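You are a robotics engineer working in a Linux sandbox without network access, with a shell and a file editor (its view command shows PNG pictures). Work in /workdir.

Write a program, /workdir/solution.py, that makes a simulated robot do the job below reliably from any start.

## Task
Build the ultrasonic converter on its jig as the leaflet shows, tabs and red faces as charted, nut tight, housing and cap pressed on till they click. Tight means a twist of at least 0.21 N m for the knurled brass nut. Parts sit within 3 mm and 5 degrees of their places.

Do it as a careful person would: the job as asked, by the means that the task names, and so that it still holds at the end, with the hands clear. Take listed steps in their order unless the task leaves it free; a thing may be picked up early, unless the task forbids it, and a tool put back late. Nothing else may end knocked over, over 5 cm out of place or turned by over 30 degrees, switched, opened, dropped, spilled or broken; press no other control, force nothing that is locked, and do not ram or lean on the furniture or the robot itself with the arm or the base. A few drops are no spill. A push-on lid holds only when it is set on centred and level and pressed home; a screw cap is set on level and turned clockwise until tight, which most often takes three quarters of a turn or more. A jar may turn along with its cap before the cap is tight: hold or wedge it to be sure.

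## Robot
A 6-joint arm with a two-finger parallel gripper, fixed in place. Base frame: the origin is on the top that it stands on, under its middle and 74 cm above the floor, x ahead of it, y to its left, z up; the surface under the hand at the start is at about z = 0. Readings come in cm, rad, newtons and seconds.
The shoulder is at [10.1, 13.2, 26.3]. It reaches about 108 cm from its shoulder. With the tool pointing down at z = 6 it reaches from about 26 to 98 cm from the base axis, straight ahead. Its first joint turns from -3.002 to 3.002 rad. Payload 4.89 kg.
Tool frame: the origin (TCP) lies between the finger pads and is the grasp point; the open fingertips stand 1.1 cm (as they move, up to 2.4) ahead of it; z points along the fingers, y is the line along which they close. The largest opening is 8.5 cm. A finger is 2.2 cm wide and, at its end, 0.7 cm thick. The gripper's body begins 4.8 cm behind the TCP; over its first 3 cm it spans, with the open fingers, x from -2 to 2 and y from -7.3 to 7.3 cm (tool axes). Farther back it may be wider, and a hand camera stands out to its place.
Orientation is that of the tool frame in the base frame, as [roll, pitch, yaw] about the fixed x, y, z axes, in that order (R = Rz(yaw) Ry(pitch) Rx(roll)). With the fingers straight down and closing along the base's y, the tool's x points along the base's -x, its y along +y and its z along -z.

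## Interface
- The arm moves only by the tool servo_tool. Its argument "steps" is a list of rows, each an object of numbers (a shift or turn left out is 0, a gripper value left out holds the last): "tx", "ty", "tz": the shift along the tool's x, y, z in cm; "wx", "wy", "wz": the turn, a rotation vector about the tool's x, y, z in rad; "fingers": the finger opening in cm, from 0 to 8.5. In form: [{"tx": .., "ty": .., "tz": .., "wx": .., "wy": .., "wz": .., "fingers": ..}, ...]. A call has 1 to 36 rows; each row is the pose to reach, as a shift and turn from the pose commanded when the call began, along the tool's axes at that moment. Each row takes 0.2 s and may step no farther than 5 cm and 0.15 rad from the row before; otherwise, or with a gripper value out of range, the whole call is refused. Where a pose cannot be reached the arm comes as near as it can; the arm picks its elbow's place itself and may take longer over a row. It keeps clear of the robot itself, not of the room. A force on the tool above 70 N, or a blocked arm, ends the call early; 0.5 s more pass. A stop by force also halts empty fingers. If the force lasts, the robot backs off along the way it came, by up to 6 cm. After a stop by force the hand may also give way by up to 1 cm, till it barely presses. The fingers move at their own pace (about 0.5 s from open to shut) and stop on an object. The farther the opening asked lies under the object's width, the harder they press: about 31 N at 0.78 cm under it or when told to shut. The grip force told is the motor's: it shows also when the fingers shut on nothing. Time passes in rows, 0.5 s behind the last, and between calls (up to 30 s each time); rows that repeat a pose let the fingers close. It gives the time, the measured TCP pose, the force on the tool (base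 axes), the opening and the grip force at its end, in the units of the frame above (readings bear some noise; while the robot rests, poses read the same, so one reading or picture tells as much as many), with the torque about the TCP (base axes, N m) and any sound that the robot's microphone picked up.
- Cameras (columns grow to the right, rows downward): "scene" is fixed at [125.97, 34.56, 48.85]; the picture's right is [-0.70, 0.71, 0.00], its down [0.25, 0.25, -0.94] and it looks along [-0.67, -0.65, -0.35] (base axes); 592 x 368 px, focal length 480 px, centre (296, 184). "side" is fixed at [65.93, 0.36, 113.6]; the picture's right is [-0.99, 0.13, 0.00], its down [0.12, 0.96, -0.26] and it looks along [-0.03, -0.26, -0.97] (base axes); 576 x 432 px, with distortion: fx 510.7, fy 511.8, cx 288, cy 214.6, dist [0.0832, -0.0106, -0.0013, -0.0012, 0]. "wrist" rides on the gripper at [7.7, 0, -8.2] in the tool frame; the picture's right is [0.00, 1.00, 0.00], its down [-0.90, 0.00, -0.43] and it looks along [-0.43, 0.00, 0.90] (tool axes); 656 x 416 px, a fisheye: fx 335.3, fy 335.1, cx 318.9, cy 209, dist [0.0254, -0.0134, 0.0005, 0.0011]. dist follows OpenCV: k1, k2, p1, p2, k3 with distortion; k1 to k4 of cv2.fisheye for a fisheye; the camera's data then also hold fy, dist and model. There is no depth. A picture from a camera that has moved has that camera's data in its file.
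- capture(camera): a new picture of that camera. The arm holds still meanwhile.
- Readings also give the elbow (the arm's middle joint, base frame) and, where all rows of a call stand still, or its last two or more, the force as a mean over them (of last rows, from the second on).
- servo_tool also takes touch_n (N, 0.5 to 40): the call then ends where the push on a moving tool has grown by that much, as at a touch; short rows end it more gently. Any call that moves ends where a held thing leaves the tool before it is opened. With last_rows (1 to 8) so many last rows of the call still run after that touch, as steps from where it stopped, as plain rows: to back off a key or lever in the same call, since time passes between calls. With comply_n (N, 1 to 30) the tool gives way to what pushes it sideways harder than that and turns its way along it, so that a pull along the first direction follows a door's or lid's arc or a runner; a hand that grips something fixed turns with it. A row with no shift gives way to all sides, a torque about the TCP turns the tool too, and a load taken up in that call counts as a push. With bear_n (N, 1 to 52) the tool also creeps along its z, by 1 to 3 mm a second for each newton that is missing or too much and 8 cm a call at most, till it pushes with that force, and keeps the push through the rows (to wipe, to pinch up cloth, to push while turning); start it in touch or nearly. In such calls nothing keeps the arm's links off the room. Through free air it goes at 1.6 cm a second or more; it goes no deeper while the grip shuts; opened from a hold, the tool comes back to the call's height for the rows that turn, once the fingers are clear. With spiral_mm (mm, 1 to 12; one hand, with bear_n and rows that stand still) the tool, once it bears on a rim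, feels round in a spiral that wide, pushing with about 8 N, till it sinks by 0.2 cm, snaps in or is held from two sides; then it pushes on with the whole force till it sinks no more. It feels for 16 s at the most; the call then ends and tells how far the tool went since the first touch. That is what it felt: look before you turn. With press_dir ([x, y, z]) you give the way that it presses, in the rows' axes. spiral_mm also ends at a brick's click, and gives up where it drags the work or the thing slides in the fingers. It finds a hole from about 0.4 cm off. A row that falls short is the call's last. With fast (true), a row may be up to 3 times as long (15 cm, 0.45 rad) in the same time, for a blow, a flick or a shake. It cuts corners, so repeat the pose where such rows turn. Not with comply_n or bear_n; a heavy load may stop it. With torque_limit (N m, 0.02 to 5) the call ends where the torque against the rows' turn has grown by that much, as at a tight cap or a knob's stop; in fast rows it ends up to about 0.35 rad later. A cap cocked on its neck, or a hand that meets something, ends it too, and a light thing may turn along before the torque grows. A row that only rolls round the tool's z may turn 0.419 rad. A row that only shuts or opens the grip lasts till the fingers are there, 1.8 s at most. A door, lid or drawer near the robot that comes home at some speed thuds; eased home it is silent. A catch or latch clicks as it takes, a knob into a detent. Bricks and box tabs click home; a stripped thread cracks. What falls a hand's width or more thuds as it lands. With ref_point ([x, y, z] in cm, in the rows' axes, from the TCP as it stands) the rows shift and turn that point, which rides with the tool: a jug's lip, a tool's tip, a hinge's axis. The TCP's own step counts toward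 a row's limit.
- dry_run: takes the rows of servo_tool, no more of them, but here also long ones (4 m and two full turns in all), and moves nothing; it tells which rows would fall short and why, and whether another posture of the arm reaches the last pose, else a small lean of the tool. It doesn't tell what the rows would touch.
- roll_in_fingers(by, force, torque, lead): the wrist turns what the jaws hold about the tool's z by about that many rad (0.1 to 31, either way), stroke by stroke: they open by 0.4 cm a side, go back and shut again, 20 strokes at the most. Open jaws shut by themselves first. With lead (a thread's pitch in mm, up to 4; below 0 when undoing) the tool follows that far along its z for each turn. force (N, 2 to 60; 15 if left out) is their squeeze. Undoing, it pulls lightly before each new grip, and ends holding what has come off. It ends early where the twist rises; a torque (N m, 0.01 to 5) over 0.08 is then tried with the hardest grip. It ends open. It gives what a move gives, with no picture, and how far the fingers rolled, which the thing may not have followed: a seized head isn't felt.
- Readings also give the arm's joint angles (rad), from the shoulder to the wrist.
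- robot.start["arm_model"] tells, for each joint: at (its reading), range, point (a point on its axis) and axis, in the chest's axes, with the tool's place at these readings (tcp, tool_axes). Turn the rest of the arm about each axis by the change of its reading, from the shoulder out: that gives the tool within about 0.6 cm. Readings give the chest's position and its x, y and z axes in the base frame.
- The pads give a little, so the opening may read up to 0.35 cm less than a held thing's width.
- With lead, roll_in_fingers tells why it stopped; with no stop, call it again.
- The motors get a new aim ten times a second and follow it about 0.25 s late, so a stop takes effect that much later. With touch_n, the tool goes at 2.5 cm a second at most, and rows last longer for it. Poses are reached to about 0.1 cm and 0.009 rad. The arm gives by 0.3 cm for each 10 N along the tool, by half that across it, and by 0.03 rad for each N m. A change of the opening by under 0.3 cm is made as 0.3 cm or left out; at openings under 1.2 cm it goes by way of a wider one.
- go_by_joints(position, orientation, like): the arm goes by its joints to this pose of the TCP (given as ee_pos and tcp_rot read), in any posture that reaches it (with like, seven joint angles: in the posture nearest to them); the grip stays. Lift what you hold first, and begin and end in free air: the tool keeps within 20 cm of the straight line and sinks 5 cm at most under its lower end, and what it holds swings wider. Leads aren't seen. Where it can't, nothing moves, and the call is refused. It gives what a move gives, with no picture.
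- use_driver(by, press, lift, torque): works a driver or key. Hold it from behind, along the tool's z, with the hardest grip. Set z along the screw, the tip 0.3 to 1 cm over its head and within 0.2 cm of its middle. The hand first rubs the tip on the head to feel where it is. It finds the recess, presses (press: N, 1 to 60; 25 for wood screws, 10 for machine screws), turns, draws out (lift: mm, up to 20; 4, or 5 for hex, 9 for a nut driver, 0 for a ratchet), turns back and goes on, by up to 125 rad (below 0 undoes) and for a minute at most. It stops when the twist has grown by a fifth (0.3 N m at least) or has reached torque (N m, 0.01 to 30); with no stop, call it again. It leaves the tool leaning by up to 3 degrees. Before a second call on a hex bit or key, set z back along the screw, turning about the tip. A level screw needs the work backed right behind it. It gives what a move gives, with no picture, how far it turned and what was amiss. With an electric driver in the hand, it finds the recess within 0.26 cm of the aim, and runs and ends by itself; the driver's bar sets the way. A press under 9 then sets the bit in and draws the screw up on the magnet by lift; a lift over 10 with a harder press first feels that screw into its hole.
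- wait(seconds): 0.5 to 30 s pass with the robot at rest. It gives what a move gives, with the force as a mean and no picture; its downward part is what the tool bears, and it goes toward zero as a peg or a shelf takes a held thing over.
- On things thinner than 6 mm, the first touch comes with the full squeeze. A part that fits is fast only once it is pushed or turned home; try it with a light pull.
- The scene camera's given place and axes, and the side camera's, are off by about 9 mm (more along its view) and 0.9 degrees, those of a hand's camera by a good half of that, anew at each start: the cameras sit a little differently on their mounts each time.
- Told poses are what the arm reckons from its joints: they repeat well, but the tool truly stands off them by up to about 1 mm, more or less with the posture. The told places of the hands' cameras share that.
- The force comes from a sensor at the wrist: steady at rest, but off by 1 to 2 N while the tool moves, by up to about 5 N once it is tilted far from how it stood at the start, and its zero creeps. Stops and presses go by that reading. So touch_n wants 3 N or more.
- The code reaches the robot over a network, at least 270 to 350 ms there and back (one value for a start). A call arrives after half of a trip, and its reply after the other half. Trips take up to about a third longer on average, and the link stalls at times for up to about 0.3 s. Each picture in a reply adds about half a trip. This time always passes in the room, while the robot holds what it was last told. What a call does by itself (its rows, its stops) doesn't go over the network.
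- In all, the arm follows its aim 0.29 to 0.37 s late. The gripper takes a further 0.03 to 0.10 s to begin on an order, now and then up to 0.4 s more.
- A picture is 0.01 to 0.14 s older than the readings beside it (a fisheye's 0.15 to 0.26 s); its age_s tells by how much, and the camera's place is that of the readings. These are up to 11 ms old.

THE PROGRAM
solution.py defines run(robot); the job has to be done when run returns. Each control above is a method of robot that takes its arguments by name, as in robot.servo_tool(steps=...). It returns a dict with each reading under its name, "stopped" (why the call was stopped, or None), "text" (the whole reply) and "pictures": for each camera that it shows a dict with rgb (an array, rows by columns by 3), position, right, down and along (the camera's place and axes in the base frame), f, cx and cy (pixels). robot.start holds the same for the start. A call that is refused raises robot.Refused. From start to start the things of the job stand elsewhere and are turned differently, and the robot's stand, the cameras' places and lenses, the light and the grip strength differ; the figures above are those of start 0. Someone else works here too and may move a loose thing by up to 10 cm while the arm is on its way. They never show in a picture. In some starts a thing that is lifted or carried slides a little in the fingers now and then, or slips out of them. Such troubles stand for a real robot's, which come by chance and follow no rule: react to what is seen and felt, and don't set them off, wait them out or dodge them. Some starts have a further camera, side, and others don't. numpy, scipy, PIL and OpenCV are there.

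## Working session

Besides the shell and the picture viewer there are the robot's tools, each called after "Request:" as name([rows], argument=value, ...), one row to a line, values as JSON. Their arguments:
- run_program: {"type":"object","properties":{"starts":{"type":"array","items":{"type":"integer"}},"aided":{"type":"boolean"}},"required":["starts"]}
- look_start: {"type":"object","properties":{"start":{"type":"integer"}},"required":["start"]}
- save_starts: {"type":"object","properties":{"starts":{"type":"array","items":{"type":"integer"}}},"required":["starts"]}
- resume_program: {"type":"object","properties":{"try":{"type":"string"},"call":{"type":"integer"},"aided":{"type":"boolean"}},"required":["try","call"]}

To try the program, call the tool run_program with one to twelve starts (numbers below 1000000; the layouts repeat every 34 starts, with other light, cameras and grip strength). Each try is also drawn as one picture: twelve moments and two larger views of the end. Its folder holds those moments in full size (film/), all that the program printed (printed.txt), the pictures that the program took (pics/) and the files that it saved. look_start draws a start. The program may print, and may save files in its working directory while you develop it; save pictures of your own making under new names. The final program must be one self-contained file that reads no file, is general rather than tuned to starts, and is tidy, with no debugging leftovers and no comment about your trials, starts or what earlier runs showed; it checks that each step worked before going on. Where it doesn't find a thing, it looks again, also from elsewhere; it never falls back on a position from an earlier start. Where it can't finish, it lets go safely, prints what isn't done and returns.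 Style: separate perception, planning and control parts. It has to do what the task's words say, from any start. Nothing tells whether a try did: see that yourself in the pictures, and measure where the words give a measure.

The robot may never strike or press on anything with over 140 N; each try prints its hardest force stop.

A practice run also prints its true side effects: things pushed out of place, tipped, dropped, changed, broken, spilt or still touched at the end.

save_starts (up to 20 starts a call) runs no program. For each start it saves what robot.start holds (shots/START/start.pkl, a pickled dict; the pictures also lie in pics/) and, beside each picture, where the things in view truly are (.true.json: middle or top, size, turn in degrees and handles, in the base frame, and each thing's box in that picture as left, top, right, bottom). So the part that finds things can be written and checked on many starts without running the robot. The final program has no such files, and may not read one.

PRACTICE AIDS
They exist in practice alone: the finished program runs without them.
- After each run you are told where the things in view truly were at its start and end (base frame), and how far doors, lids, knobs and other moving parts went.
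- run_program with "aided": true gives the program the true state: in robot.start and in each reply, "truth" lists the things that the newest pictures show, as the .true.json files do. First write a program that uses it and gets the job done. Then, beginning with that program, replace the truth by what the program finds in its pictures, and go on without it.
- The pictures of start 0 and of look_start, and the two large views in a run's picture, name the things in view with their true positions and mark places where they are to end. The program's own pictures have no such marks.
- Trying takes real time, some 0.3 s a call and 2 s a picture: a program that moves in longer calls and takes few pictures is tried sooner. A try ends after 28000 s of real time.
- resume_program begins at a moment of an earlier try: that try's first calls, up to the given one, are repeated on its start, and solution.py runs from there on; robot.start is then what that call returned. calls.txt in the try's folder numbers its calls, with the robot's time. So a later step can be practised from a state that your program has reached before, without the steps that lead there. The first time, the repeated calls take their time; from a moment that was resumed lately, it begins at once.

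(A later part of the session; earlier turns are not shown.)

View /workdir/v/a.png

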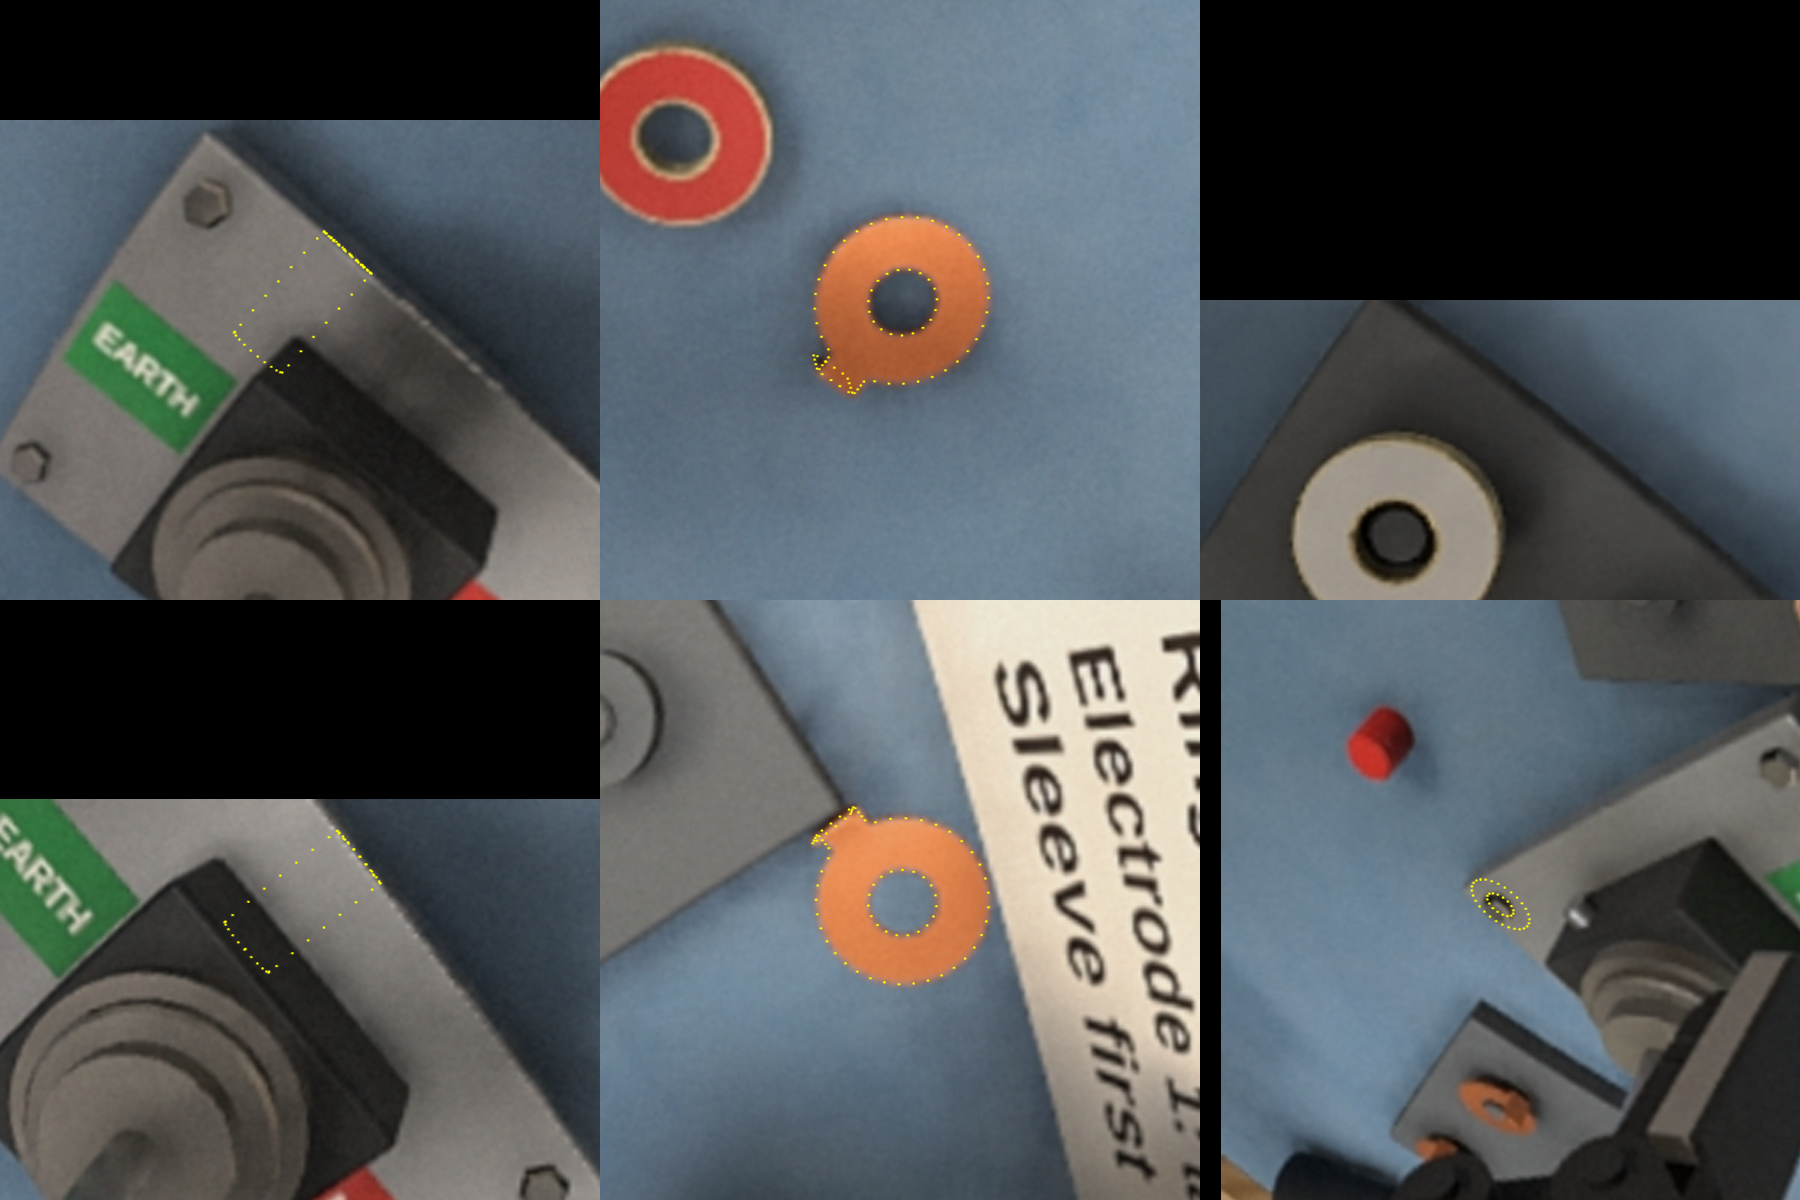

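```bash
cd /workdir/dev; wc -l src/*.py; cat mk.sh; cat src/a_head.py src/b_sizes.py
```

```text
   109 src/a_head.py
   259 src/b_sizes.py
   173 src/c_view.py
   122 src/d_edges.py
   100 src/e_jig.py
   318 src/f_parts.py
    84 src/g_bench.py
   186 src/m_arm.py
   279 src/n_grasp.py
    97 src/p_control.py
   144 src/r_look.py
   333 src/s_job.py
  2204 total
#!/bin/bash
cd /workdir/dev; cat src/*.py > sol.py; cat sol.py dev_wrap.py $@ > ../solution.py; python -c "import sol"
"""Build the ultrasonic converter on its jig.

The file has five parts: the sizes of the things, perception (pictures to
places), planning (places to arm poses and paths), control (poses to robot
calls), and the job, which goes through the leaflet's steps and checks each.

Lengths are in cm, angles in rad, forces in N.  The jig's frame has its origin
on the bench under the bolt, x towards LIVE (right) and y towards the leaflet.
"""
from dataclasses import dataclass, field, replace
from functools import cached_property, lru_cache, partial
from itertools import islice

import cv2
import numpy as np
from scipy.optimize import least_squares
from scipy.spatial.transform import Rotation

UP = np.array([0.0, 0.0, 1.0])


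class Trouble(Exception):
    """A step did not work out."""


class Snagged(Trouble):
    """The held part does not go where it should."""


class UpsideDown(Snagged):
    """The nut's thread takes only one way up, and it is held the other way."""


class Dropped(Trouble):
    """The held part has left the fingers."""


def unit(v):
    v = np.asarray(v, float)
    return v / (np.linalg.norm(v, axis=-1, keepdims=True) + 1e-12)


def turn(rotvec):
    return Rotation.from_rotvec(rotvec).as_matrix()


def heading(angle):
    """Level unit vector(s) at this angle from the x axis."""
    return np.stack([np.cos(angle), np.sin(angle), np.zeros_like(angle, float)], -1)


def bearing(v):
    return np.arctan2(v[1], v[0])


def wrap(angle):
    return (angle + np.pi) % (2 * np.pi) - np.pi


def level_gap(a, b):
    return float(np.hypot(a[0] - b[0], a[1] - b[1]))


def largest(v):
    """The largest of each three."""
    return np.maximum(np.maximum(v[..., 0], v[..., 1]), v[..., 2])


def grid(xs, ys, zs):
    return np.stack(np.meshgrid(xs, ys, zs), -1).reshape(-1, 3).astype(float)


@dataclass
class Pose:
    """A frame: its origin and its axes (as columns) in the frame that holds it."""
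    p: np.ndarray
    R: np.ndarray = field(default_factory=lambda: np.eye(3))

    @staticmethod
    def level(p, yaw=0.0):
        return Pose(np.array(p, float), turn(yaw * UP))

    @property
    def yaw(self):
        return bearing(self.R[:, 0])

    @property
    def axis(self):
        return self.R[:, 2]

    def out(self, points):
        return self.p + np.asarray(points, float) @ self.R.T

    def into(self, points):
        return (np.asarray(points, float) - self.p) @ self.R

    def __matmul__(self, other):
        return Pose(self.out(other.p), self.R @ other.R)

    def inverse(self):
        return Pose(-self.p @ self.R, self.R.T)

    def shifted(self, by):
        return Pose(self.p + by, self.R)

    def angle_to(self, other):
        return float(Rotation.from_matrix(self.R.T @ other.R).magnitude())


# ----------------------------------------------------------------------------
# The things
# ----------------------------------------------------------------------------

# The jig: plate, labels and block as half sizes and height; the round steps of
# the front mass as radius and height.
PLATE = (7.9, 5.4, 1.2)
LABEL = (3.6, 7.6, 1.3)
BLOCK = (3.25, 3.25, 4.17)
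STEPS = ((3.0, 4.8), (2.55, 5.2), (1.89, 6.0))
SEAT = STEPS[-1][1]
BOLT_RADIUS, BOLT_TIP_RADIUS, BOLT_TOP = 0.485, 0.39, 13.01

BOARD = (9.2, 6.2, 1.05)    # half length, half width, height
PEG_LEVEL = 2.0             # the parts on a board rest this high
TAB = (2.4, 0.5, 1.2)       # an electrode's tab: reach, half width, height
CONNECTOR = (0.54, 1.3)     # on the housing: radius, length
FLANGE = (0.97, 0.1)        # round the connector: radius, height
RING_FACE = (0.88, 1.79)    # the painted band on a ring
CARD = (21.0, 26.5, 0.47)   # leaflet and chart: half width, height, lean


@dataclass(frozen=True)
class Kind:
    """A round part.  `grip` is the height of the fingertips over its foot when it is held.

    A plain one looks the same either way up; a closed one has no hole in its top."""
    name: str
    radius: float
    bore: float
    height: float
    grip: float
    plain: bool = False
    closed: bool = False
    bevel: float = 0.0


SLEEVE = Kind("sleeve", 0.71, 0.5, 2.9, 1.6, plain=True)
ELECTRODE = Kind("electrode", 1.9, 0.75, 0.1, -0.3)
RING = Kind("piezo ring", 1.9, 0.75, 0.65, 0.05)
MASS = Kind("back mass", 1.9, 0.55, 2.2, 0.5, plain=True, bevel=0.08)
WASHER = Kind("washer", 1.2, 0.55, 0.25, -0.25, plain=True)
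NUT = Kind("nut", 1.39, 0.54, 1.2, 0.25, plain=True, bevel=0.05)
HOUSING = Kind("housing", 2.85, 2.6, 9.0, 5.4, closed=True, bevel=0.2)
CAP = Kind("cap", 0.89, 0.6, 1.55, 0.4, closed=True, bevel=0.1)
ON_PEGS = (SLEEVE, ELECTRODE, RING, WASHER)
FASTENED = (NUT, HOUSING, CAP)
FLIPPED = np.diag([1.0, -1.0, -1.0])


@dataclass(frozen=True)
class Step:
    """A step of the leaflet: the height of the part's foot, and how the chart has it turned."""
    name: str
    kind: Kind
    foot: float
    face: int = 1
    tab: float = None

    @property
    def seat(self):
        """The part's place in the jig's frame."""
        pose = Pose.level([0, 0, self.foot + self.kind.height / 2], self.tab or 0.0)
        return Pose(pose.p, FLIPPED) if self.face < 0 else pose


TAB_LEAD = 0.012    # tightening the nut drags the tabs clockwise, so they are set this much the other way
LEFT, RIGHT = np.pi + TAB_LEAD, TAB_LEAD
RED_UP, RED_DOWN, EITHER = 1, -1, 0
LEAFLET = (Step("sleeve", SLEEVE, SEAT, EITHER),
           Step("electrode 1", ELECTRODE, SEAT, tab=LEFT), Step("ring 1", RING, 6.1, RED_UP),
           Step("electrode 2", ELECTRODE, 6.75, tab=RIGHT), Step("ring 2", RING, 6.85, RED_DOWN),
           Step("electrode 3", ELECTRODE, 7.5, tab=LEFT), Step("ring 3", RING, 7.6, RED_UP),
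           Step("electrode 4", ELECTRODE, 8.25, tab=RIGHT), Step("ring 4", RING, 8.35, RED_DOWN),
           Step("back mass", MASS, 9.0, EITHER), Step("washer", WASHER, 11.2, EITHER), Step("nut", NUT, 11.4, EITHER),
           Step("housing", HOUSING, STEPS[0][1]), Step("cap", CAP, 14.0))


@dataclass
class Box:
    pose: Pose
    half: np.ndarray

    @staticmethod
    def between(frame, low, high):
        low, high = np.array(low, float), np.array(high, float)
        return Box(frame @ Pose((low + high) / 2), (high - low) / 2)

    def distance(self, points):
        return _outside(np.abs(self.pose.into(points)) - self.half)

    def hides(self, eye, points, margin=0.0):
        return crosses_box(self.pose.into(eye), self.pose.into(points), -self.half - margin, self.half + margin)


@dataclass
class Cylinder:
    pose: Pose
    radius: float
    half: float

    @staticmethod
    def between(frame, radius, low, high):
        return Cylinder(frame @ Pose((low + high) / 2 * UP), radius, (high - low) / 2)

    def distance(self, points):
        local = self.pose.into(points)
        return _outside(np.stack([np.hypot(local[..., 0], local[..., 1]) - self.radius,
                                  np.abs(local[..., 2]) - self.half], -1))

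    def hides(self, eye, points, margin=0.0):
        start = self.pose.into(eye)
        step = self.pose.into(points) - start
        a = (step[..., :2] ** 2).sum(-1) + 1e-12
        b = step[..., :2] @ start[:2] / a
        root = np.sqrt(np.maximum(b * b - (start[:2] @ start[:2] - (self.radius + margin) ** 2) / a, 0))
        rate = np.where(np.abs(step[..., 2]) < 1e-9, 1e-9, step[..., 2])
        middle, half = -start[2] / rate, (self.half + margin) / np.abs(rate)
        enter, leave = np.maximum(-b - root, middle - half), np.minimum(-b + root, middle + half)
        return (enter < leave) & (enter < 1) & (leave > 0)


def crosses_box(start, ends, low, high):
    """Whether the lines from one point to many others pass through a box."""
    step = ends - start
    step = np.where(np.abs(step) < 1e-9, 1e-9, step)
    a, b = (low - start) / step, (high - start) / step
    enter, leave = largest(np.minimum(a, b)), -largest(-np.maximum(a, b))
    return (enter < leave) & (enter < 1) & (leave > 0)


def in_sight(eye, points, solids, margin=0.0):
    """Which points no solid hides from the eye."""
    seen = np.ones(np.shape(points)[:-1], bool)
    for solid in solids:
        seen &= ~solid.hides(eye, points, margin)
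    return seen


def _outside(excess):
    return np.linalg.norm(np.maximum(excess, 0), axis=-1) + np.minimum(excess.max(-1), 0)


@dataclass(eq=False)
class Thing:
    """A part and where it is.  Its frame lies in the middle of its round body; z points to a
    ring's red face, the housing's connector or the cap's top; x points to an electrode's tab."""
    kind: Kind
    pose: Pose

    @property
    def lying(self):
        return bool(abs(self.pose.axis[2]) < 0.5)

    @property
    def foot(self):
        """The height of its lowest point."""
        rise = abs(self.pose.axis[2])
        return self.pose.p[2] - rise * self.kind.height / 2 - np.sqrt(max(1 - rise ** 2, 0)) * self.kind.radius

    @property
    def lean(self):
        return float(np.arccos(min(abs(self.pose.axis[2]), 1)))

    @property
    def on_bolt(self):
        return bool(SEAT - 0.5 < self.foot < BOLT_TOP + 2)

    def at(self, pose):
        return Thing(self.kind, pose)

    def flipped(self):
        return self.at(self.pose @ Pose(np.zeros(3), FLIPPED))

    def is_way_up(self, step):
        return not self.lying and self.pose.axis[2] * step.face >= 0

    def solids(self):
        half = self.kind.height / 2
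        solids = [Cylinder(self.pose, self.kind.radius, half)]
        if self.kind is ELECTRODE:
            solids.append(Box.between(self.pose, (TAB[0] - 0.5, -TAB[1], 0), (TAB[0], TAB[1], TAB[2])))
        if self.kind is HOUSING:
            solids.append(Cylinder.between(self.pose, CONNECTOR[0], half, half + CONNECTOR[1]))
        return solids


# The stand of the robot: its plate, its foot and its post.
STAND = [Box.between(Pose(np.zeros(3)), (-12, -22, 7), (15.5, 13, 10)),
         Cylinder.between(Pose(np.zeros(3)), 10, 0, 7),
         Cylinder.between(Pose(np.array([-8, -17.5, 0])), 3.5, 10, 120)]


def jig_solids(jig):
    solids = [Box.between(jig, (-x, -y, 0), (x, y, z)) for x, y, z in (PLATE, BLOCK)]
    return solids + [Cylinder.between(jig, r, 0, z) for r, z in STEPS + ((BOLT_RADIUS, BOLT_TOP),)]


@dataclass
class Bench:
    """What is known to stand on the bench."""
    jig: Pose = None
    boards: list = field(default_factory=list)
    pegs: list = field(default_factory=list)
    cards: list = field(default_factory=list)
    loose: list = field(default_factory=list)
    built: list = field(default_factory=list)

    def covers(self, points, margin=0.0):
        """Which spots lie on a board or on the jig's plate, or within the margin of one."""
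        slabs = [(board, BOARD) for board in self.boards] + [(self.jig, PLATE)]
        return np.any([(np.abs(slab.into(points))[..., :2] < np.add(size[:2], margin)).all(-1) for slab, size in slabs], 0)

    def levels(self, point):
        """The heights at which a part may rest squarely at this spot."""
        for board in self.boards:
            if (np.abs(board.into(point))[:2] < BOARD[:2]).all():
                return [BOARD[2], PEG_LEVEL]
        return [PLATE[2] if self.covers(point) else 0.0]

    def is_taken(self, thing):
        """Whether a known part or, for the washer, its likeness in a bare peg is at this thing's place."""
        pegs = [peg.pose.p + peg.half * UP for peg in self.pegs if thing.kind is WASHER and peg.radius > 1]
        return (any(np.linalg.norm(t.pose.p - thing.pose.p) < 0.6 * t.kind.radius for t in self.loose)
                or any(np.linalg.norm(top - thing.pose.p) < 0.4 for top in pegs))

    def fixtures(self):
        """The solids that may hide a loose part."""
        return replace(self, loose=[], pegs=[], boards=[]).solids() + STAND

    def solids(self):
        x, y, z = BOARD
        width, height, lean = CARD
        solids = [] if self.jig is None else jig_solids(self.jig)
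        solids += [Box.between(board, (-x, -y, 0), (x, y, z)) for board in self.boards] + self.pegs
        for card in self.cards:
            face = card @ Pose(np.zeros(3), turn([-lean, 0, 0]))
            solids.append(Box.between(face, (-width, 0, 0), (width, 20, height / np.cos(lean))))
        return solids + [solid for thing in self.loose + self.built for solid in thing.solids()]


def fingertip(opening):
    """How far the fingertips stand ahead of the TCP."""
    return float(np.interp(opening, [0, 1.35, 2.55, 3.8, 5.1, 6.0, 7.3, 8.5],
                           [2.40, 2.43, 2.38, 2.27, 2.07, 1.90, 1.55, 1.10]))


def finger_boxes(opening):
    """Pads, finger backs, links and body of the gripper, as boxes in the tool frame."""
    tip, half = fingertip(opening), opening / 2
    right = [((-1.1, half, tip - 3.8), (1.1, half + 0.7, tip)),
             ((-0.8, half + 0.6, tip - 3.8), (0.8, half + 1.5, tip - 0.6)),
             ((-1.4, half, tip - 5.6), (1.4, half + 3.0, tip - 3.8)),
             ((-2.0, 0.0, -9.0), (2.0, max(6.4, half + 3.1), -4.8))]
    boxes = [(np.array(low), np.array(high)) for low, high in right]
    flip = np.array([1, -1, 1])
    return boxes + [(np.minimum(a * flip, b * flip), np.maximum(a * flip, b * flip)) for a, b in boxes]
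```

```bash
cd /workdir/dev; cat src/c_view.py src/d_edges.py src/e_jig.py
```

```text
# ----------------------------------------------------------------------------
# Perception: cameras and colours
# ----------------------------------------------------------------------------

BENCH_RGB = np.array([110.0, 132.0, 150.0])


class View:
    """A picture with its camera; colours are balanced on the blue bench top."""

    def __init__(self, picture, mount=None, hand=None, opening=None):
        axes = np.array([picture["right"], picture["down"], picture["along"]], float).T
        u, _, vt = np.linalg.svd(axes)
        self.told = Pose(np.array(picture["position"], float), u @ vt)
        self.focal = np.array([picture["f"], picture.get("fy", picture["f"])], float)
        self.centre = np.array([picture["cx"], picture["cy"]], float)
        self.model, self.dist = picture.get("model"), picture.get("dist")
        self.hand, self.opening = hand, opening
        self.remount(np.zeros(6) if mount is None else mount)
        self.image = self._balanced(np.asarray(picture["rgb"], np.float32)[..., :3])

    def remount(self, mount):
        """Correct the told place by a shift and a turn in the camera's own axes."""
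        self.pose = self.told @ Pose(mount[:3], turn(mount[3:]))

    @staticmethod
    def _balanced(image):
        pixels = cv2.blur(image, (5, 5))[::4, ::4].reshape(-1, 3)
        r, g, b = pixels.T
        tint = (b - r) / (b + r + 10)
        bench = pixels[(tint > 0.06) & (tint < 0.26) & (g > r) & (g < b + 3) & (g > 50)]
        if len(bench) < 200:
            return image
        bench = bench[bench[:, 1] >= np.percentile(bench[:, 1], 30)]
        return image * (BENCH_RGB / np.median(bench, 0)).astype(np.float32)

    def _fisheye(self, theta):
        k, t2 = self.dist, theta * theta
        return 1 + t2 * (k[0] + t2 * (k[1] + t2 * (k[2] + t2 * k[3])))

    def _distort(self, xy):
        k1, k2, p1, p2, k3 = self.dist
        x, y = xy[..., 0], xy[..., 1]
        r2 = np.minimum(x * x + y * y, 2.0)
        gain = 1 + r2 * (k1 + r2 * (k2 + r2 * k3))
        return np.stack([x * gain + 2 * p1 * x * y + p2 * (r2 + 2 * x * x),
                         y * gain + p1 * (r2 + 2 * y * y) + 2 * p2 * x * y], -1)

    def project(self, points):
        local = self.pose.into(points)
        if self.model == "fisheye":
            r = np.hypot(local[..., 0], local[..., 1]) + 1e-9
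            theta = np.arctan2(r, local[..., 2])
            xy = local[..., :2] * (theta * self._fisheye(np.minimum(theta, 1.4)) / r)[..., None]
        else:
            xy = local[..., :2] / np.maximum(local[..., 2:], 1e-3)
            if self.dist is not None:
                xy = self._distort(xy)
        return xy * self.focal + self.centre

    def rays(self, pixels):
        seen = (np.asarray(pixels, float) - self.centre) / self.focal
        if self.model == "fisheye":
            r = np.linalg.norm(seen, axis=-1, keepdims=True) + 1e-9
            theta = r
            for _ in range(6):
                theta = r / self._fisheye(theta)
            local = np.concatenate([seen * np.sin(theta) / r, np.cos(theta)], -1)
        else:
            xy = seen
            for _ in range(0 if self.dist is None else 6):
                xy = xy + seen - self._distort(xy)
            local = np.concatenate([xy, np.ones_like(xy[..., :1])], -1)
        return unit(local @ self.pose.R.T)

    def on_level(self, pixels, z):
        """Where these pixels' rays meet the level z."""
        rays = self.rays(pixels)
        reach = (z - self.pose.p[2]) / np.minimum(rays[..., 2], -1e-3)
        return self.pose.p + rays * reach[..., None]

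    def shows(self, points, margin=0.1):
        """Which points lie in the picture and are not behind the fingers."""
        uv = self.project(points)
        height, width = self.image.shape[:2]
        seen = ((uv > 3) & (uv < [width - 4, height - 4])).all(-1)
        if self.model == "fisheye":
            seen &= np.linalg.norm((uv - self.centre) / self.focal, axis=-1) < 1.05
        if self.hand is not None:
            eye, ends = self.hand.into(self.pose.p), self.hand.into(points)
            for low, high in finger_boxes(self.opening):
                seen &= ~crosses_box(eye, ends, low - margin, high + margin)
        return seen

    def is_near(self, points):
        """Which points are near enough for small things to be made out."""
        return np.linalg.norm(points - self.pose.p, axis=-1) < 58

    def sample(self, pixels, blur=cv2.INTER_LINEAR):
        """Colours at an array of pixel positions."""
        flat = np.asarray(pixels, np.float32).reshape(-1, 2)
        rows = -(-len(flat) // 1024)
        grid = np.resize(flat, (rows, 1024, 2))
        colours = cv2.remap(self.image, grid, None, blur, borderMode=cv2.BORDER_REPLICATE)
        return colours.reshape(-1, 3)[:len(flat)].reshape(np.shape(pixels)[:-1] + (3,))

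    def colours(self, points):
        return self.sample(self.project(points))

    @cached_property
    def edge_maps(self):
        """How clear an edge is at each pixel (0 to 1), for eight directions across it."""
        smooth = cv2.GaussianBlur(self.image, (0, 0), 0.8)
        down, right = np.gradient(smooth, axis=(0, 1))
        slopes = [np.linalg.norm(np.cos(a) * right + np.sin(a) * down, axis=-1) for a in np.arange(8) * np.pi / 8]
        slopes = np.array(slopes, np.float32) / (smooth.mean(-1) + 60)
        return np.maximum(slopes - np.roll(slopes, 4, 0), 0) / (slopes + 0.05)


def ramp(value, zero, one):
    return np.clip((value - zero) / (one - zero), 0, 1)


def blueness(c):
    return (c[..., 2] - c[..., 0]) / (c[..., 2] + c[..., 0] + 15)


def is_bench(c):
    return ramp(blueness(c), 0.06, 0.11) * ramp(c[..., 1], 30, 45)


def is_green(c):
    return ramp((c[..., 1] - np.maximum(c[..., 0], c[..., 2])) / (c[..., 1] + 15), 0.03, 0.12)


def hue(c):
    """For a warm colour: 0 at red, 1 at yellow."""
    return (c[..., 1] - c[..., 2]) / np.maximum(c[..., 0] - c[..., 2], 1)


def is_red(c):
    return ramp((c[..., 0] - c[..., 1]) / (c[..., 0] + 15), 0.15, 0.35) * ramp(hue(c), 0.29, 0.18)


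def is_copper(c):
    return ramp(-blueness(c), 0.08, 0.2) * ramp(hue(c), 0.18, 0.28) * ramp(hue(c), 0.65, 0.52)


def is_coppery(c):
    """Copper in any light; in deep shade it is as red as paint."""
    return ramp(-blueness(c), 0.08, 0.2) * ramp(hue(c), 0.08, 0.2) * ramp(hue(c), 0.68, 0.56)


def is_brass(c):
    return ramp(-blueness(c), 0.15, 0.3) * ramp(hue(c), 0.48, 0.58)


def is_neutral(c):
    return (1 - is_bench(c)) * ramp((largest(c) + largest(-c)) / (largest(c) + 15), 0.35, 0.22)


def is_white(c):
    return is_neutral(c) * ramp(largest(c), 95, 135)


def is_dark(c):
    return is_neutral(c) * ramp(largest(c), 150, 115)


def is_black(c):
    return is_neutral(c) * ramp(largest(c), 105, 80)


# ----------------------------------------------------------------------------
# Perception: laying a thing's edges on the pictures
#
# An outline is a function from the eye's place to rows of (point, direction),
# all in the thing's own frame.
# ----------------------------------------------------------------------------

MOUNT_SPREAD = np.array([0.6, 0.6, 0.6, 0.015, 0.015, 0.015])


def _circle(radius, z, count):
    angles = np.linspace(0, 2 * np.pi, count, endpoint=False)
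    return np.c_[radius * heading(angles) + z * UP, heading(angles + np.pi / 2)]


def _stroke(start, end, count):
    points = np.linspace(start, end, 2 * count + 1)[1::2]
    return np.c_[points, np.tile(unit(np.subtract(end, start)), (count, 1))]


def _rectangle(low, high, z, count):
    corners = [(low[0], low[1], z), (high[0], low[1], z), (high[0], high[1], z), (low[0], high[1], z)]
    return np.vstack([_stroke(corners[i - 1], corners[i], count) for i in range(4)])


def _flanks(radius, low, high, eye, count):
    """The two lines along which a cylinder turns away from the eye."""
    half = np.arccos(min(radius / (np.hypot(eye[0], eye[1]) + 1e-9), 1))
    feet = radius * heading(bearing(eye) + np.array([half, -half]))
    return np.vstack([_stroke(foot + low * UP, foot + high * UP, count if half > 0.3 else 0) for foot in feet])


class Probe:
    """The contrast along short lines across a thing's edges in one view."""
    STEP = 0.25

    def __init__(self, view, outline, pose, reach, others=()):
        edges = outline(pose.into(view.pose.p))
        points = pose.out(edges[:, :3])
        seen = view.shows(points) & in_sight(view.pose.p, points, others, 0.03)
        self.share = seen.mean()
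        self.points = points = points[seen]
        pixels = view.project(points)
        rates = np.stack([(view.project(points + 0.01 * e) - pixels) * 100 for e in np.eye(3)], -1)
        along = unit(np.einsum("nij,nj->ni", rates, edges[seen, 3:] @ pose.R.T))
        self.normals = along[:, ::-1] * [-1, 1]
        self.rates = np.einsum("ni,nij->nj", self.normals, rates)
        steps = np.arange(-reach - 1.5, reach + 1.51, self.STEP)
        self.steps = steps[3:-3]
        if not len(points):
            self.contrast = np.zeros((0, len(self.steps)))
            return
        lines = pixels[:, None] + self.normals[:, None] * steps[:, None]
        colours = sum(view.sample(lines + side * along[:, None], cv2.INTER_CUBIC) for side in (-1, 0, 1)) / 3
        change = np.linalg.norm(colours[:, 6:] - colours[:, :-6], axis=-1)
        self.contrast = cv2.GaussianBlur(change / (colours[:, 3:-3].mean(-1) + 60), (0, 0), 1.2, sigmaY=0.01)

    def nearest_edges(self, reach):
        """For each line, where the likeliest edge lies (in pixels) and how clear it is (0 to 1)."""
        c = self.contrast
        peaks = np.zeros_like(c)
        peaks[:, 1:-1] = np.where((c[:, 1:-1] >= c[:, 2:]) & (c[:, 1:-1] > c[:, :-2]), c[:, 1:-1], 0)
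        best = np.clip(np.argmax(np.sqrt(peaks) * np.exp(-0.5 * (self.steps / reach) ** 2), 1), 1, c.shape[1] - 2)
        rows = np.arange(len(c))
        before, at, after = c[rows, best - 1], c[rows, best], c[rows, best + 1]
        fraction = np.clip(0.5 * (before - after) / (before - 2 * at + after - 1e-9), -1, 1)
        return self.steps[best] + self.STEP * fraction, ramp(peaks[rows, best], 0.03, 0.12)


@dataclass
class Fit:
    pose: Pose
    support: float          # the share of the edges that the pictures bear out
    mount: np.ndarray = None


def slide(view, outline, pose, reach, ways=np.eye(3)[:2], others=()):
    """Shift a pose along two directions, by up to `reach` pixels, to where its edges are clearest."""
    probe = Probe(view, outline, pose, 1.5 * reach, others)
    if len(probe.points) < 8:
        return pose
    rates = probe.rates @ np.transpose(ways)
    sizes = np.maximum(np.abs(rates).max(0), 0.3 * np.abs(rates).max())
    shifts = grid(*[np.arange(-reach, reach + 0.1, 0.75) / size for size in sizes], 0)[:, :2]
    at = np.clip((shifts @ rates.T - probe.steps[0]) / probe.STEP + 0.5, 0, len(probe.steps) - 1).astype(int)
    clearness = probe.contrast / (probe.contrast + 0.15)
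    return pose.shifted(shifts[clearness[np.arange(len(rates)), at].mean(1).argmax()] @ ways)


def fit_edges(views, outline, pose, spread, reaches=(4, 2.5, 1.5, 1.5), others=(), axes=np.eye(3), mount=None):
    """Refine a pose on the views' edges.

    `spread` tells how far it may be off: shifts along `axes`, then turns about them.  Given a
    `mount`, the camera's place on the hand is refined too."""
    stiffness = np.diag(1 / np.r_[spread, MOUNT_SPREAD] ** 2)
    moved = np.zeros(12)
    for reach in reaches:
        rows, gaps, weights = [], [], []
        for view in views:
            probe = Probe(view, outline, pose, reach, others)
            gap, weight = probe.nearest_edges(reach)
            lever = np.cross(probe.points - pose.p, probe.rates)
            eye_lever = np.cross(probe.points - view.pose.p, probe.rates)
            camera = -np.c_[probe.rates @ view.pose.R, eye_lever @ view.pose.R] * (mount is not None)
            rows.append(np.c_[probe.rates @ axes, lever @ axes, camera])
            gaps.append(gap)
            weights.append(weight)
        rows, gaps, weights = np.vstack(rows), np.concatenate(gaps), np.concatenate(weights)
        step = np.zeros(12)
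        for scale in (1.0, 0.6, 0.4, 0.3, 0.3):
            trust = 2 * weights / (1 + ((gaps - rows @ step) / (scale * reach)) ** 2)
            step = np.linalg.solve(rows.T * trust @ rows + stiffness, rows.T @ (trust * gaps) - stiffness @ moved)
        moved += step
        pose = Pose(pose.p + axes @ step[:3], turn(axes @ step[3:6]) @ pose.R)
        if mount is not None:
            mount = mount + step[6:]
            for view in views:
                view.remount(mount)
    borne_out = weights * ramp(np.abs(gaps - rows @ step), 1.2, 0.6)
    return Fit(pose, float(borne_out.sum() / (len(borne_out) + 4)), mount)


# ----------------------------------------------------------------------------
# Perception: the jig
# ----------------------------------------------------------------------------

def _jig_patches():
    """Points on and around the jig, with the colour that each should have and its weight."""
    along, across = np.linspace(4.1, 7.2, 5), np.array([-0.95, -0.75, 0.75, 0.95])
    plate = grid([-7, -5.5, -4, 4, 5.5, 7], [-3.2, -2.2, 2.2, 3.2], PLATE[2])
    wall = np.linspace(-2.5, 2.5, 4)
    block = np.vstack([grid(wall, [-3.3, 3.3], [2.0, 3.4]), grid([-3.3, 3.3], wall, [2.0, 3.4]),
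                       grid([-2.8, 2.8], [-2.8, 2.8], 4.2)])
    bench = np.vstack([grid(np.linspace(-8, 8, 7), [-8.5, 8.5], 0), grid([-10.5, 10.5], [-4, 0, 4], 0)])
    return [(grid(-along, across, PLATE[2]), is_green, 1.0), (grid(along, across, PLATE[2]), is_red, 1.0),
            (plate, is_neutral, 1.0), (block, lambda c: 1 - is_bench(c), 0.5), (bench, is_bench, 1.0)]


def jig_likeness(view, places):
    """How much the picture looks like the jig (0 to 1) for each row of x, y, yaw."""
    cos, sin = np.cos(places[:, 2:]), np.sin(places[:, 2:])
    to_eye = view.pose.p[:2] - places[:, :2]
    eyes = np.stack([cos * to_eye[:, :1] + sin * to_eye[:, 1:], cos * to_eye[:, 1:] - sin * to_eye[:, :1],
                     np.full_like(cos, view.pose.p[2])], -1)
    total, weights = 0.0, 0.0
    for local, test, weight in _jig_patches():
        x, y, z = local.T
        points = np.stack([places[:, :1] + cos * x - sin * y, places[:, 1:2] + sin * x + cos * y,
                           z + 0 * cos], -1)
        clear = ~crosses_box(eyes, local, np.array([-3.25, -3.25, 0]), np.array(BLOCK))
        if test in (is_green, is_red):
            clear &= ~crosses_box(eyes, local, np.array([-2.2, -2.2, 0]), np.array([2.2, 2.2, 6]))
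        match = test(view.colours(points)) * view.shows(points) * clear
        total = total + weight * (match.sum(1) + 0.6) / (clear.sum(1) + 2)
        weights += weight
    return total / weights


def spot_jig(view):
    """Rough places of the jig in one picture, as (likeness, pose), the best first."""
    smooth = cv2.blur(view.image, (2, 2))
    yaws = np.radians(np.arange(0, 360, 10))
    starts = []
    for test, side in ((is_green, 1), (is_red, -1)):
        _, _, stats, middles = cv2.connectedComponentsWithStats((test(smooth) > 0.5).astype(np.uint8))
        for area, middle in sorted(zip(stats[1:, 4], middles[1:]), key=lambda s: -s[0])[:25]:
            label = view.on_level(middle, PLATE[2])
            if area >= 4 and 20 < np.hypot(*label[:2]) < 105:
                places = np.c_[(label + side * 5.7 * heading(yaws))[:, :2], yaws]
                scores = jig_likeness(view, places)
                starts.append((scores.max(), places[scores.argmax()]))
    moves = grid([-1, 0, 1], [-1, 0, 1], [-0.1, 0, 0.1])
    found = []
    for _, place in sorted(starts, key=lambda s: -s[0])[:4]:
        for size in (1.0, 1.0, 0.5, 0.5, 0.25, 0.25):
            scores = jig_likeness(view, place + size * moves)
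            place = place + size * moves[scores > scores.max() - 0.004].mean(0)
        found.append((float(scores.max()), Pose.level([place[0], place[1], 0], place[2])))
    return sorted(found, key=lambda f: -f[0])


def jig_outline(eye):
    """The jig's edges in its own frame, as an eye at this place sees them."""
    near, far, side = LABEL
    edges = [_rectangle((-x, -y), (x, y), z, 14) for x, y, z in (PLATE, BLOCK)]
    for way in (1, -1):
        corners = [(way * x, y, PLATE[2]) for x, y in ((near, side), (far, side), (far, -side), (near, -side))]
        edges += [_stroke(a, b, 10) for a, b in zip(corners, corners[1:])]
    edges += [_circle(radius, z, 40) for radius, z in STEPS]
    edges += [_circle(BOLT_TIP_RADIUS, BOLT_TOP, 20), _flanks(BOLT_RADIUS, SEAT + 0.5, BOLT_TOP - 0.4, eye, 22)]
    edges = np.vstack(edges)
    return edges[in_sight(eye, edges[:, :3], jig_solids(Pose(np.zeros(3)))[:-1]
                          + [Cylinder.between(Pose(np.zeros(3)), BOLT_TIP_RADIUS, 0, BOLT_TOP)], -0.02)]


def calibrate(views):
    """The jig's pose and the hand camera's true mount from views all round the jig, or None."""
    marks = np.vstack([grid([-7, 7], [-5, 5], PLATE[2]), [[0, 0, SEAT]]])
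    sightings = []
    for view in views:
        for _, rough in spot_jig(view)[:1]:
            fit = fit_edges([view], jig_outline, slide(view, jig_outline, rough, 10),
                            (1, 1, 1, 0.02, 0.02, 0.1), (8, 6, 4, 3, 2, 1.5))
            if fit.support > 0.45:
                sightings.append((view, view.project(fit.pose.out(marks)), fit.pose))
    if len(sightings) < 3:
        return None

    def misfit(values):
        jig, mount = Pose.level([values[0], values[1], 0], values[2]), values[3:]
        for view, _, _ in sightings:
            view.remount(mount)
        return np.concatenate([(view.project(jig.out(marks)) - pixels).ravel() for view, pixels, _ in sightings]
                              + [mount / MOUNT_SPREAD])

    first = sightings[0][2]
    values = least_squares(misfit, np.r_[first.p[:2], first.yaw, np.zeros(6)], loss="soft_l1").x
    misfit(values)
    return fit_edges([view for view, _, _ in sightings], jig_outline, Pose.level([values[0], values[1], 0], values[2]),
                     (1, 1, 0.03, 0.001, 0.001, 0.1), (4, 3, 2, 1.5, 1.5), mount=values[3:])
```

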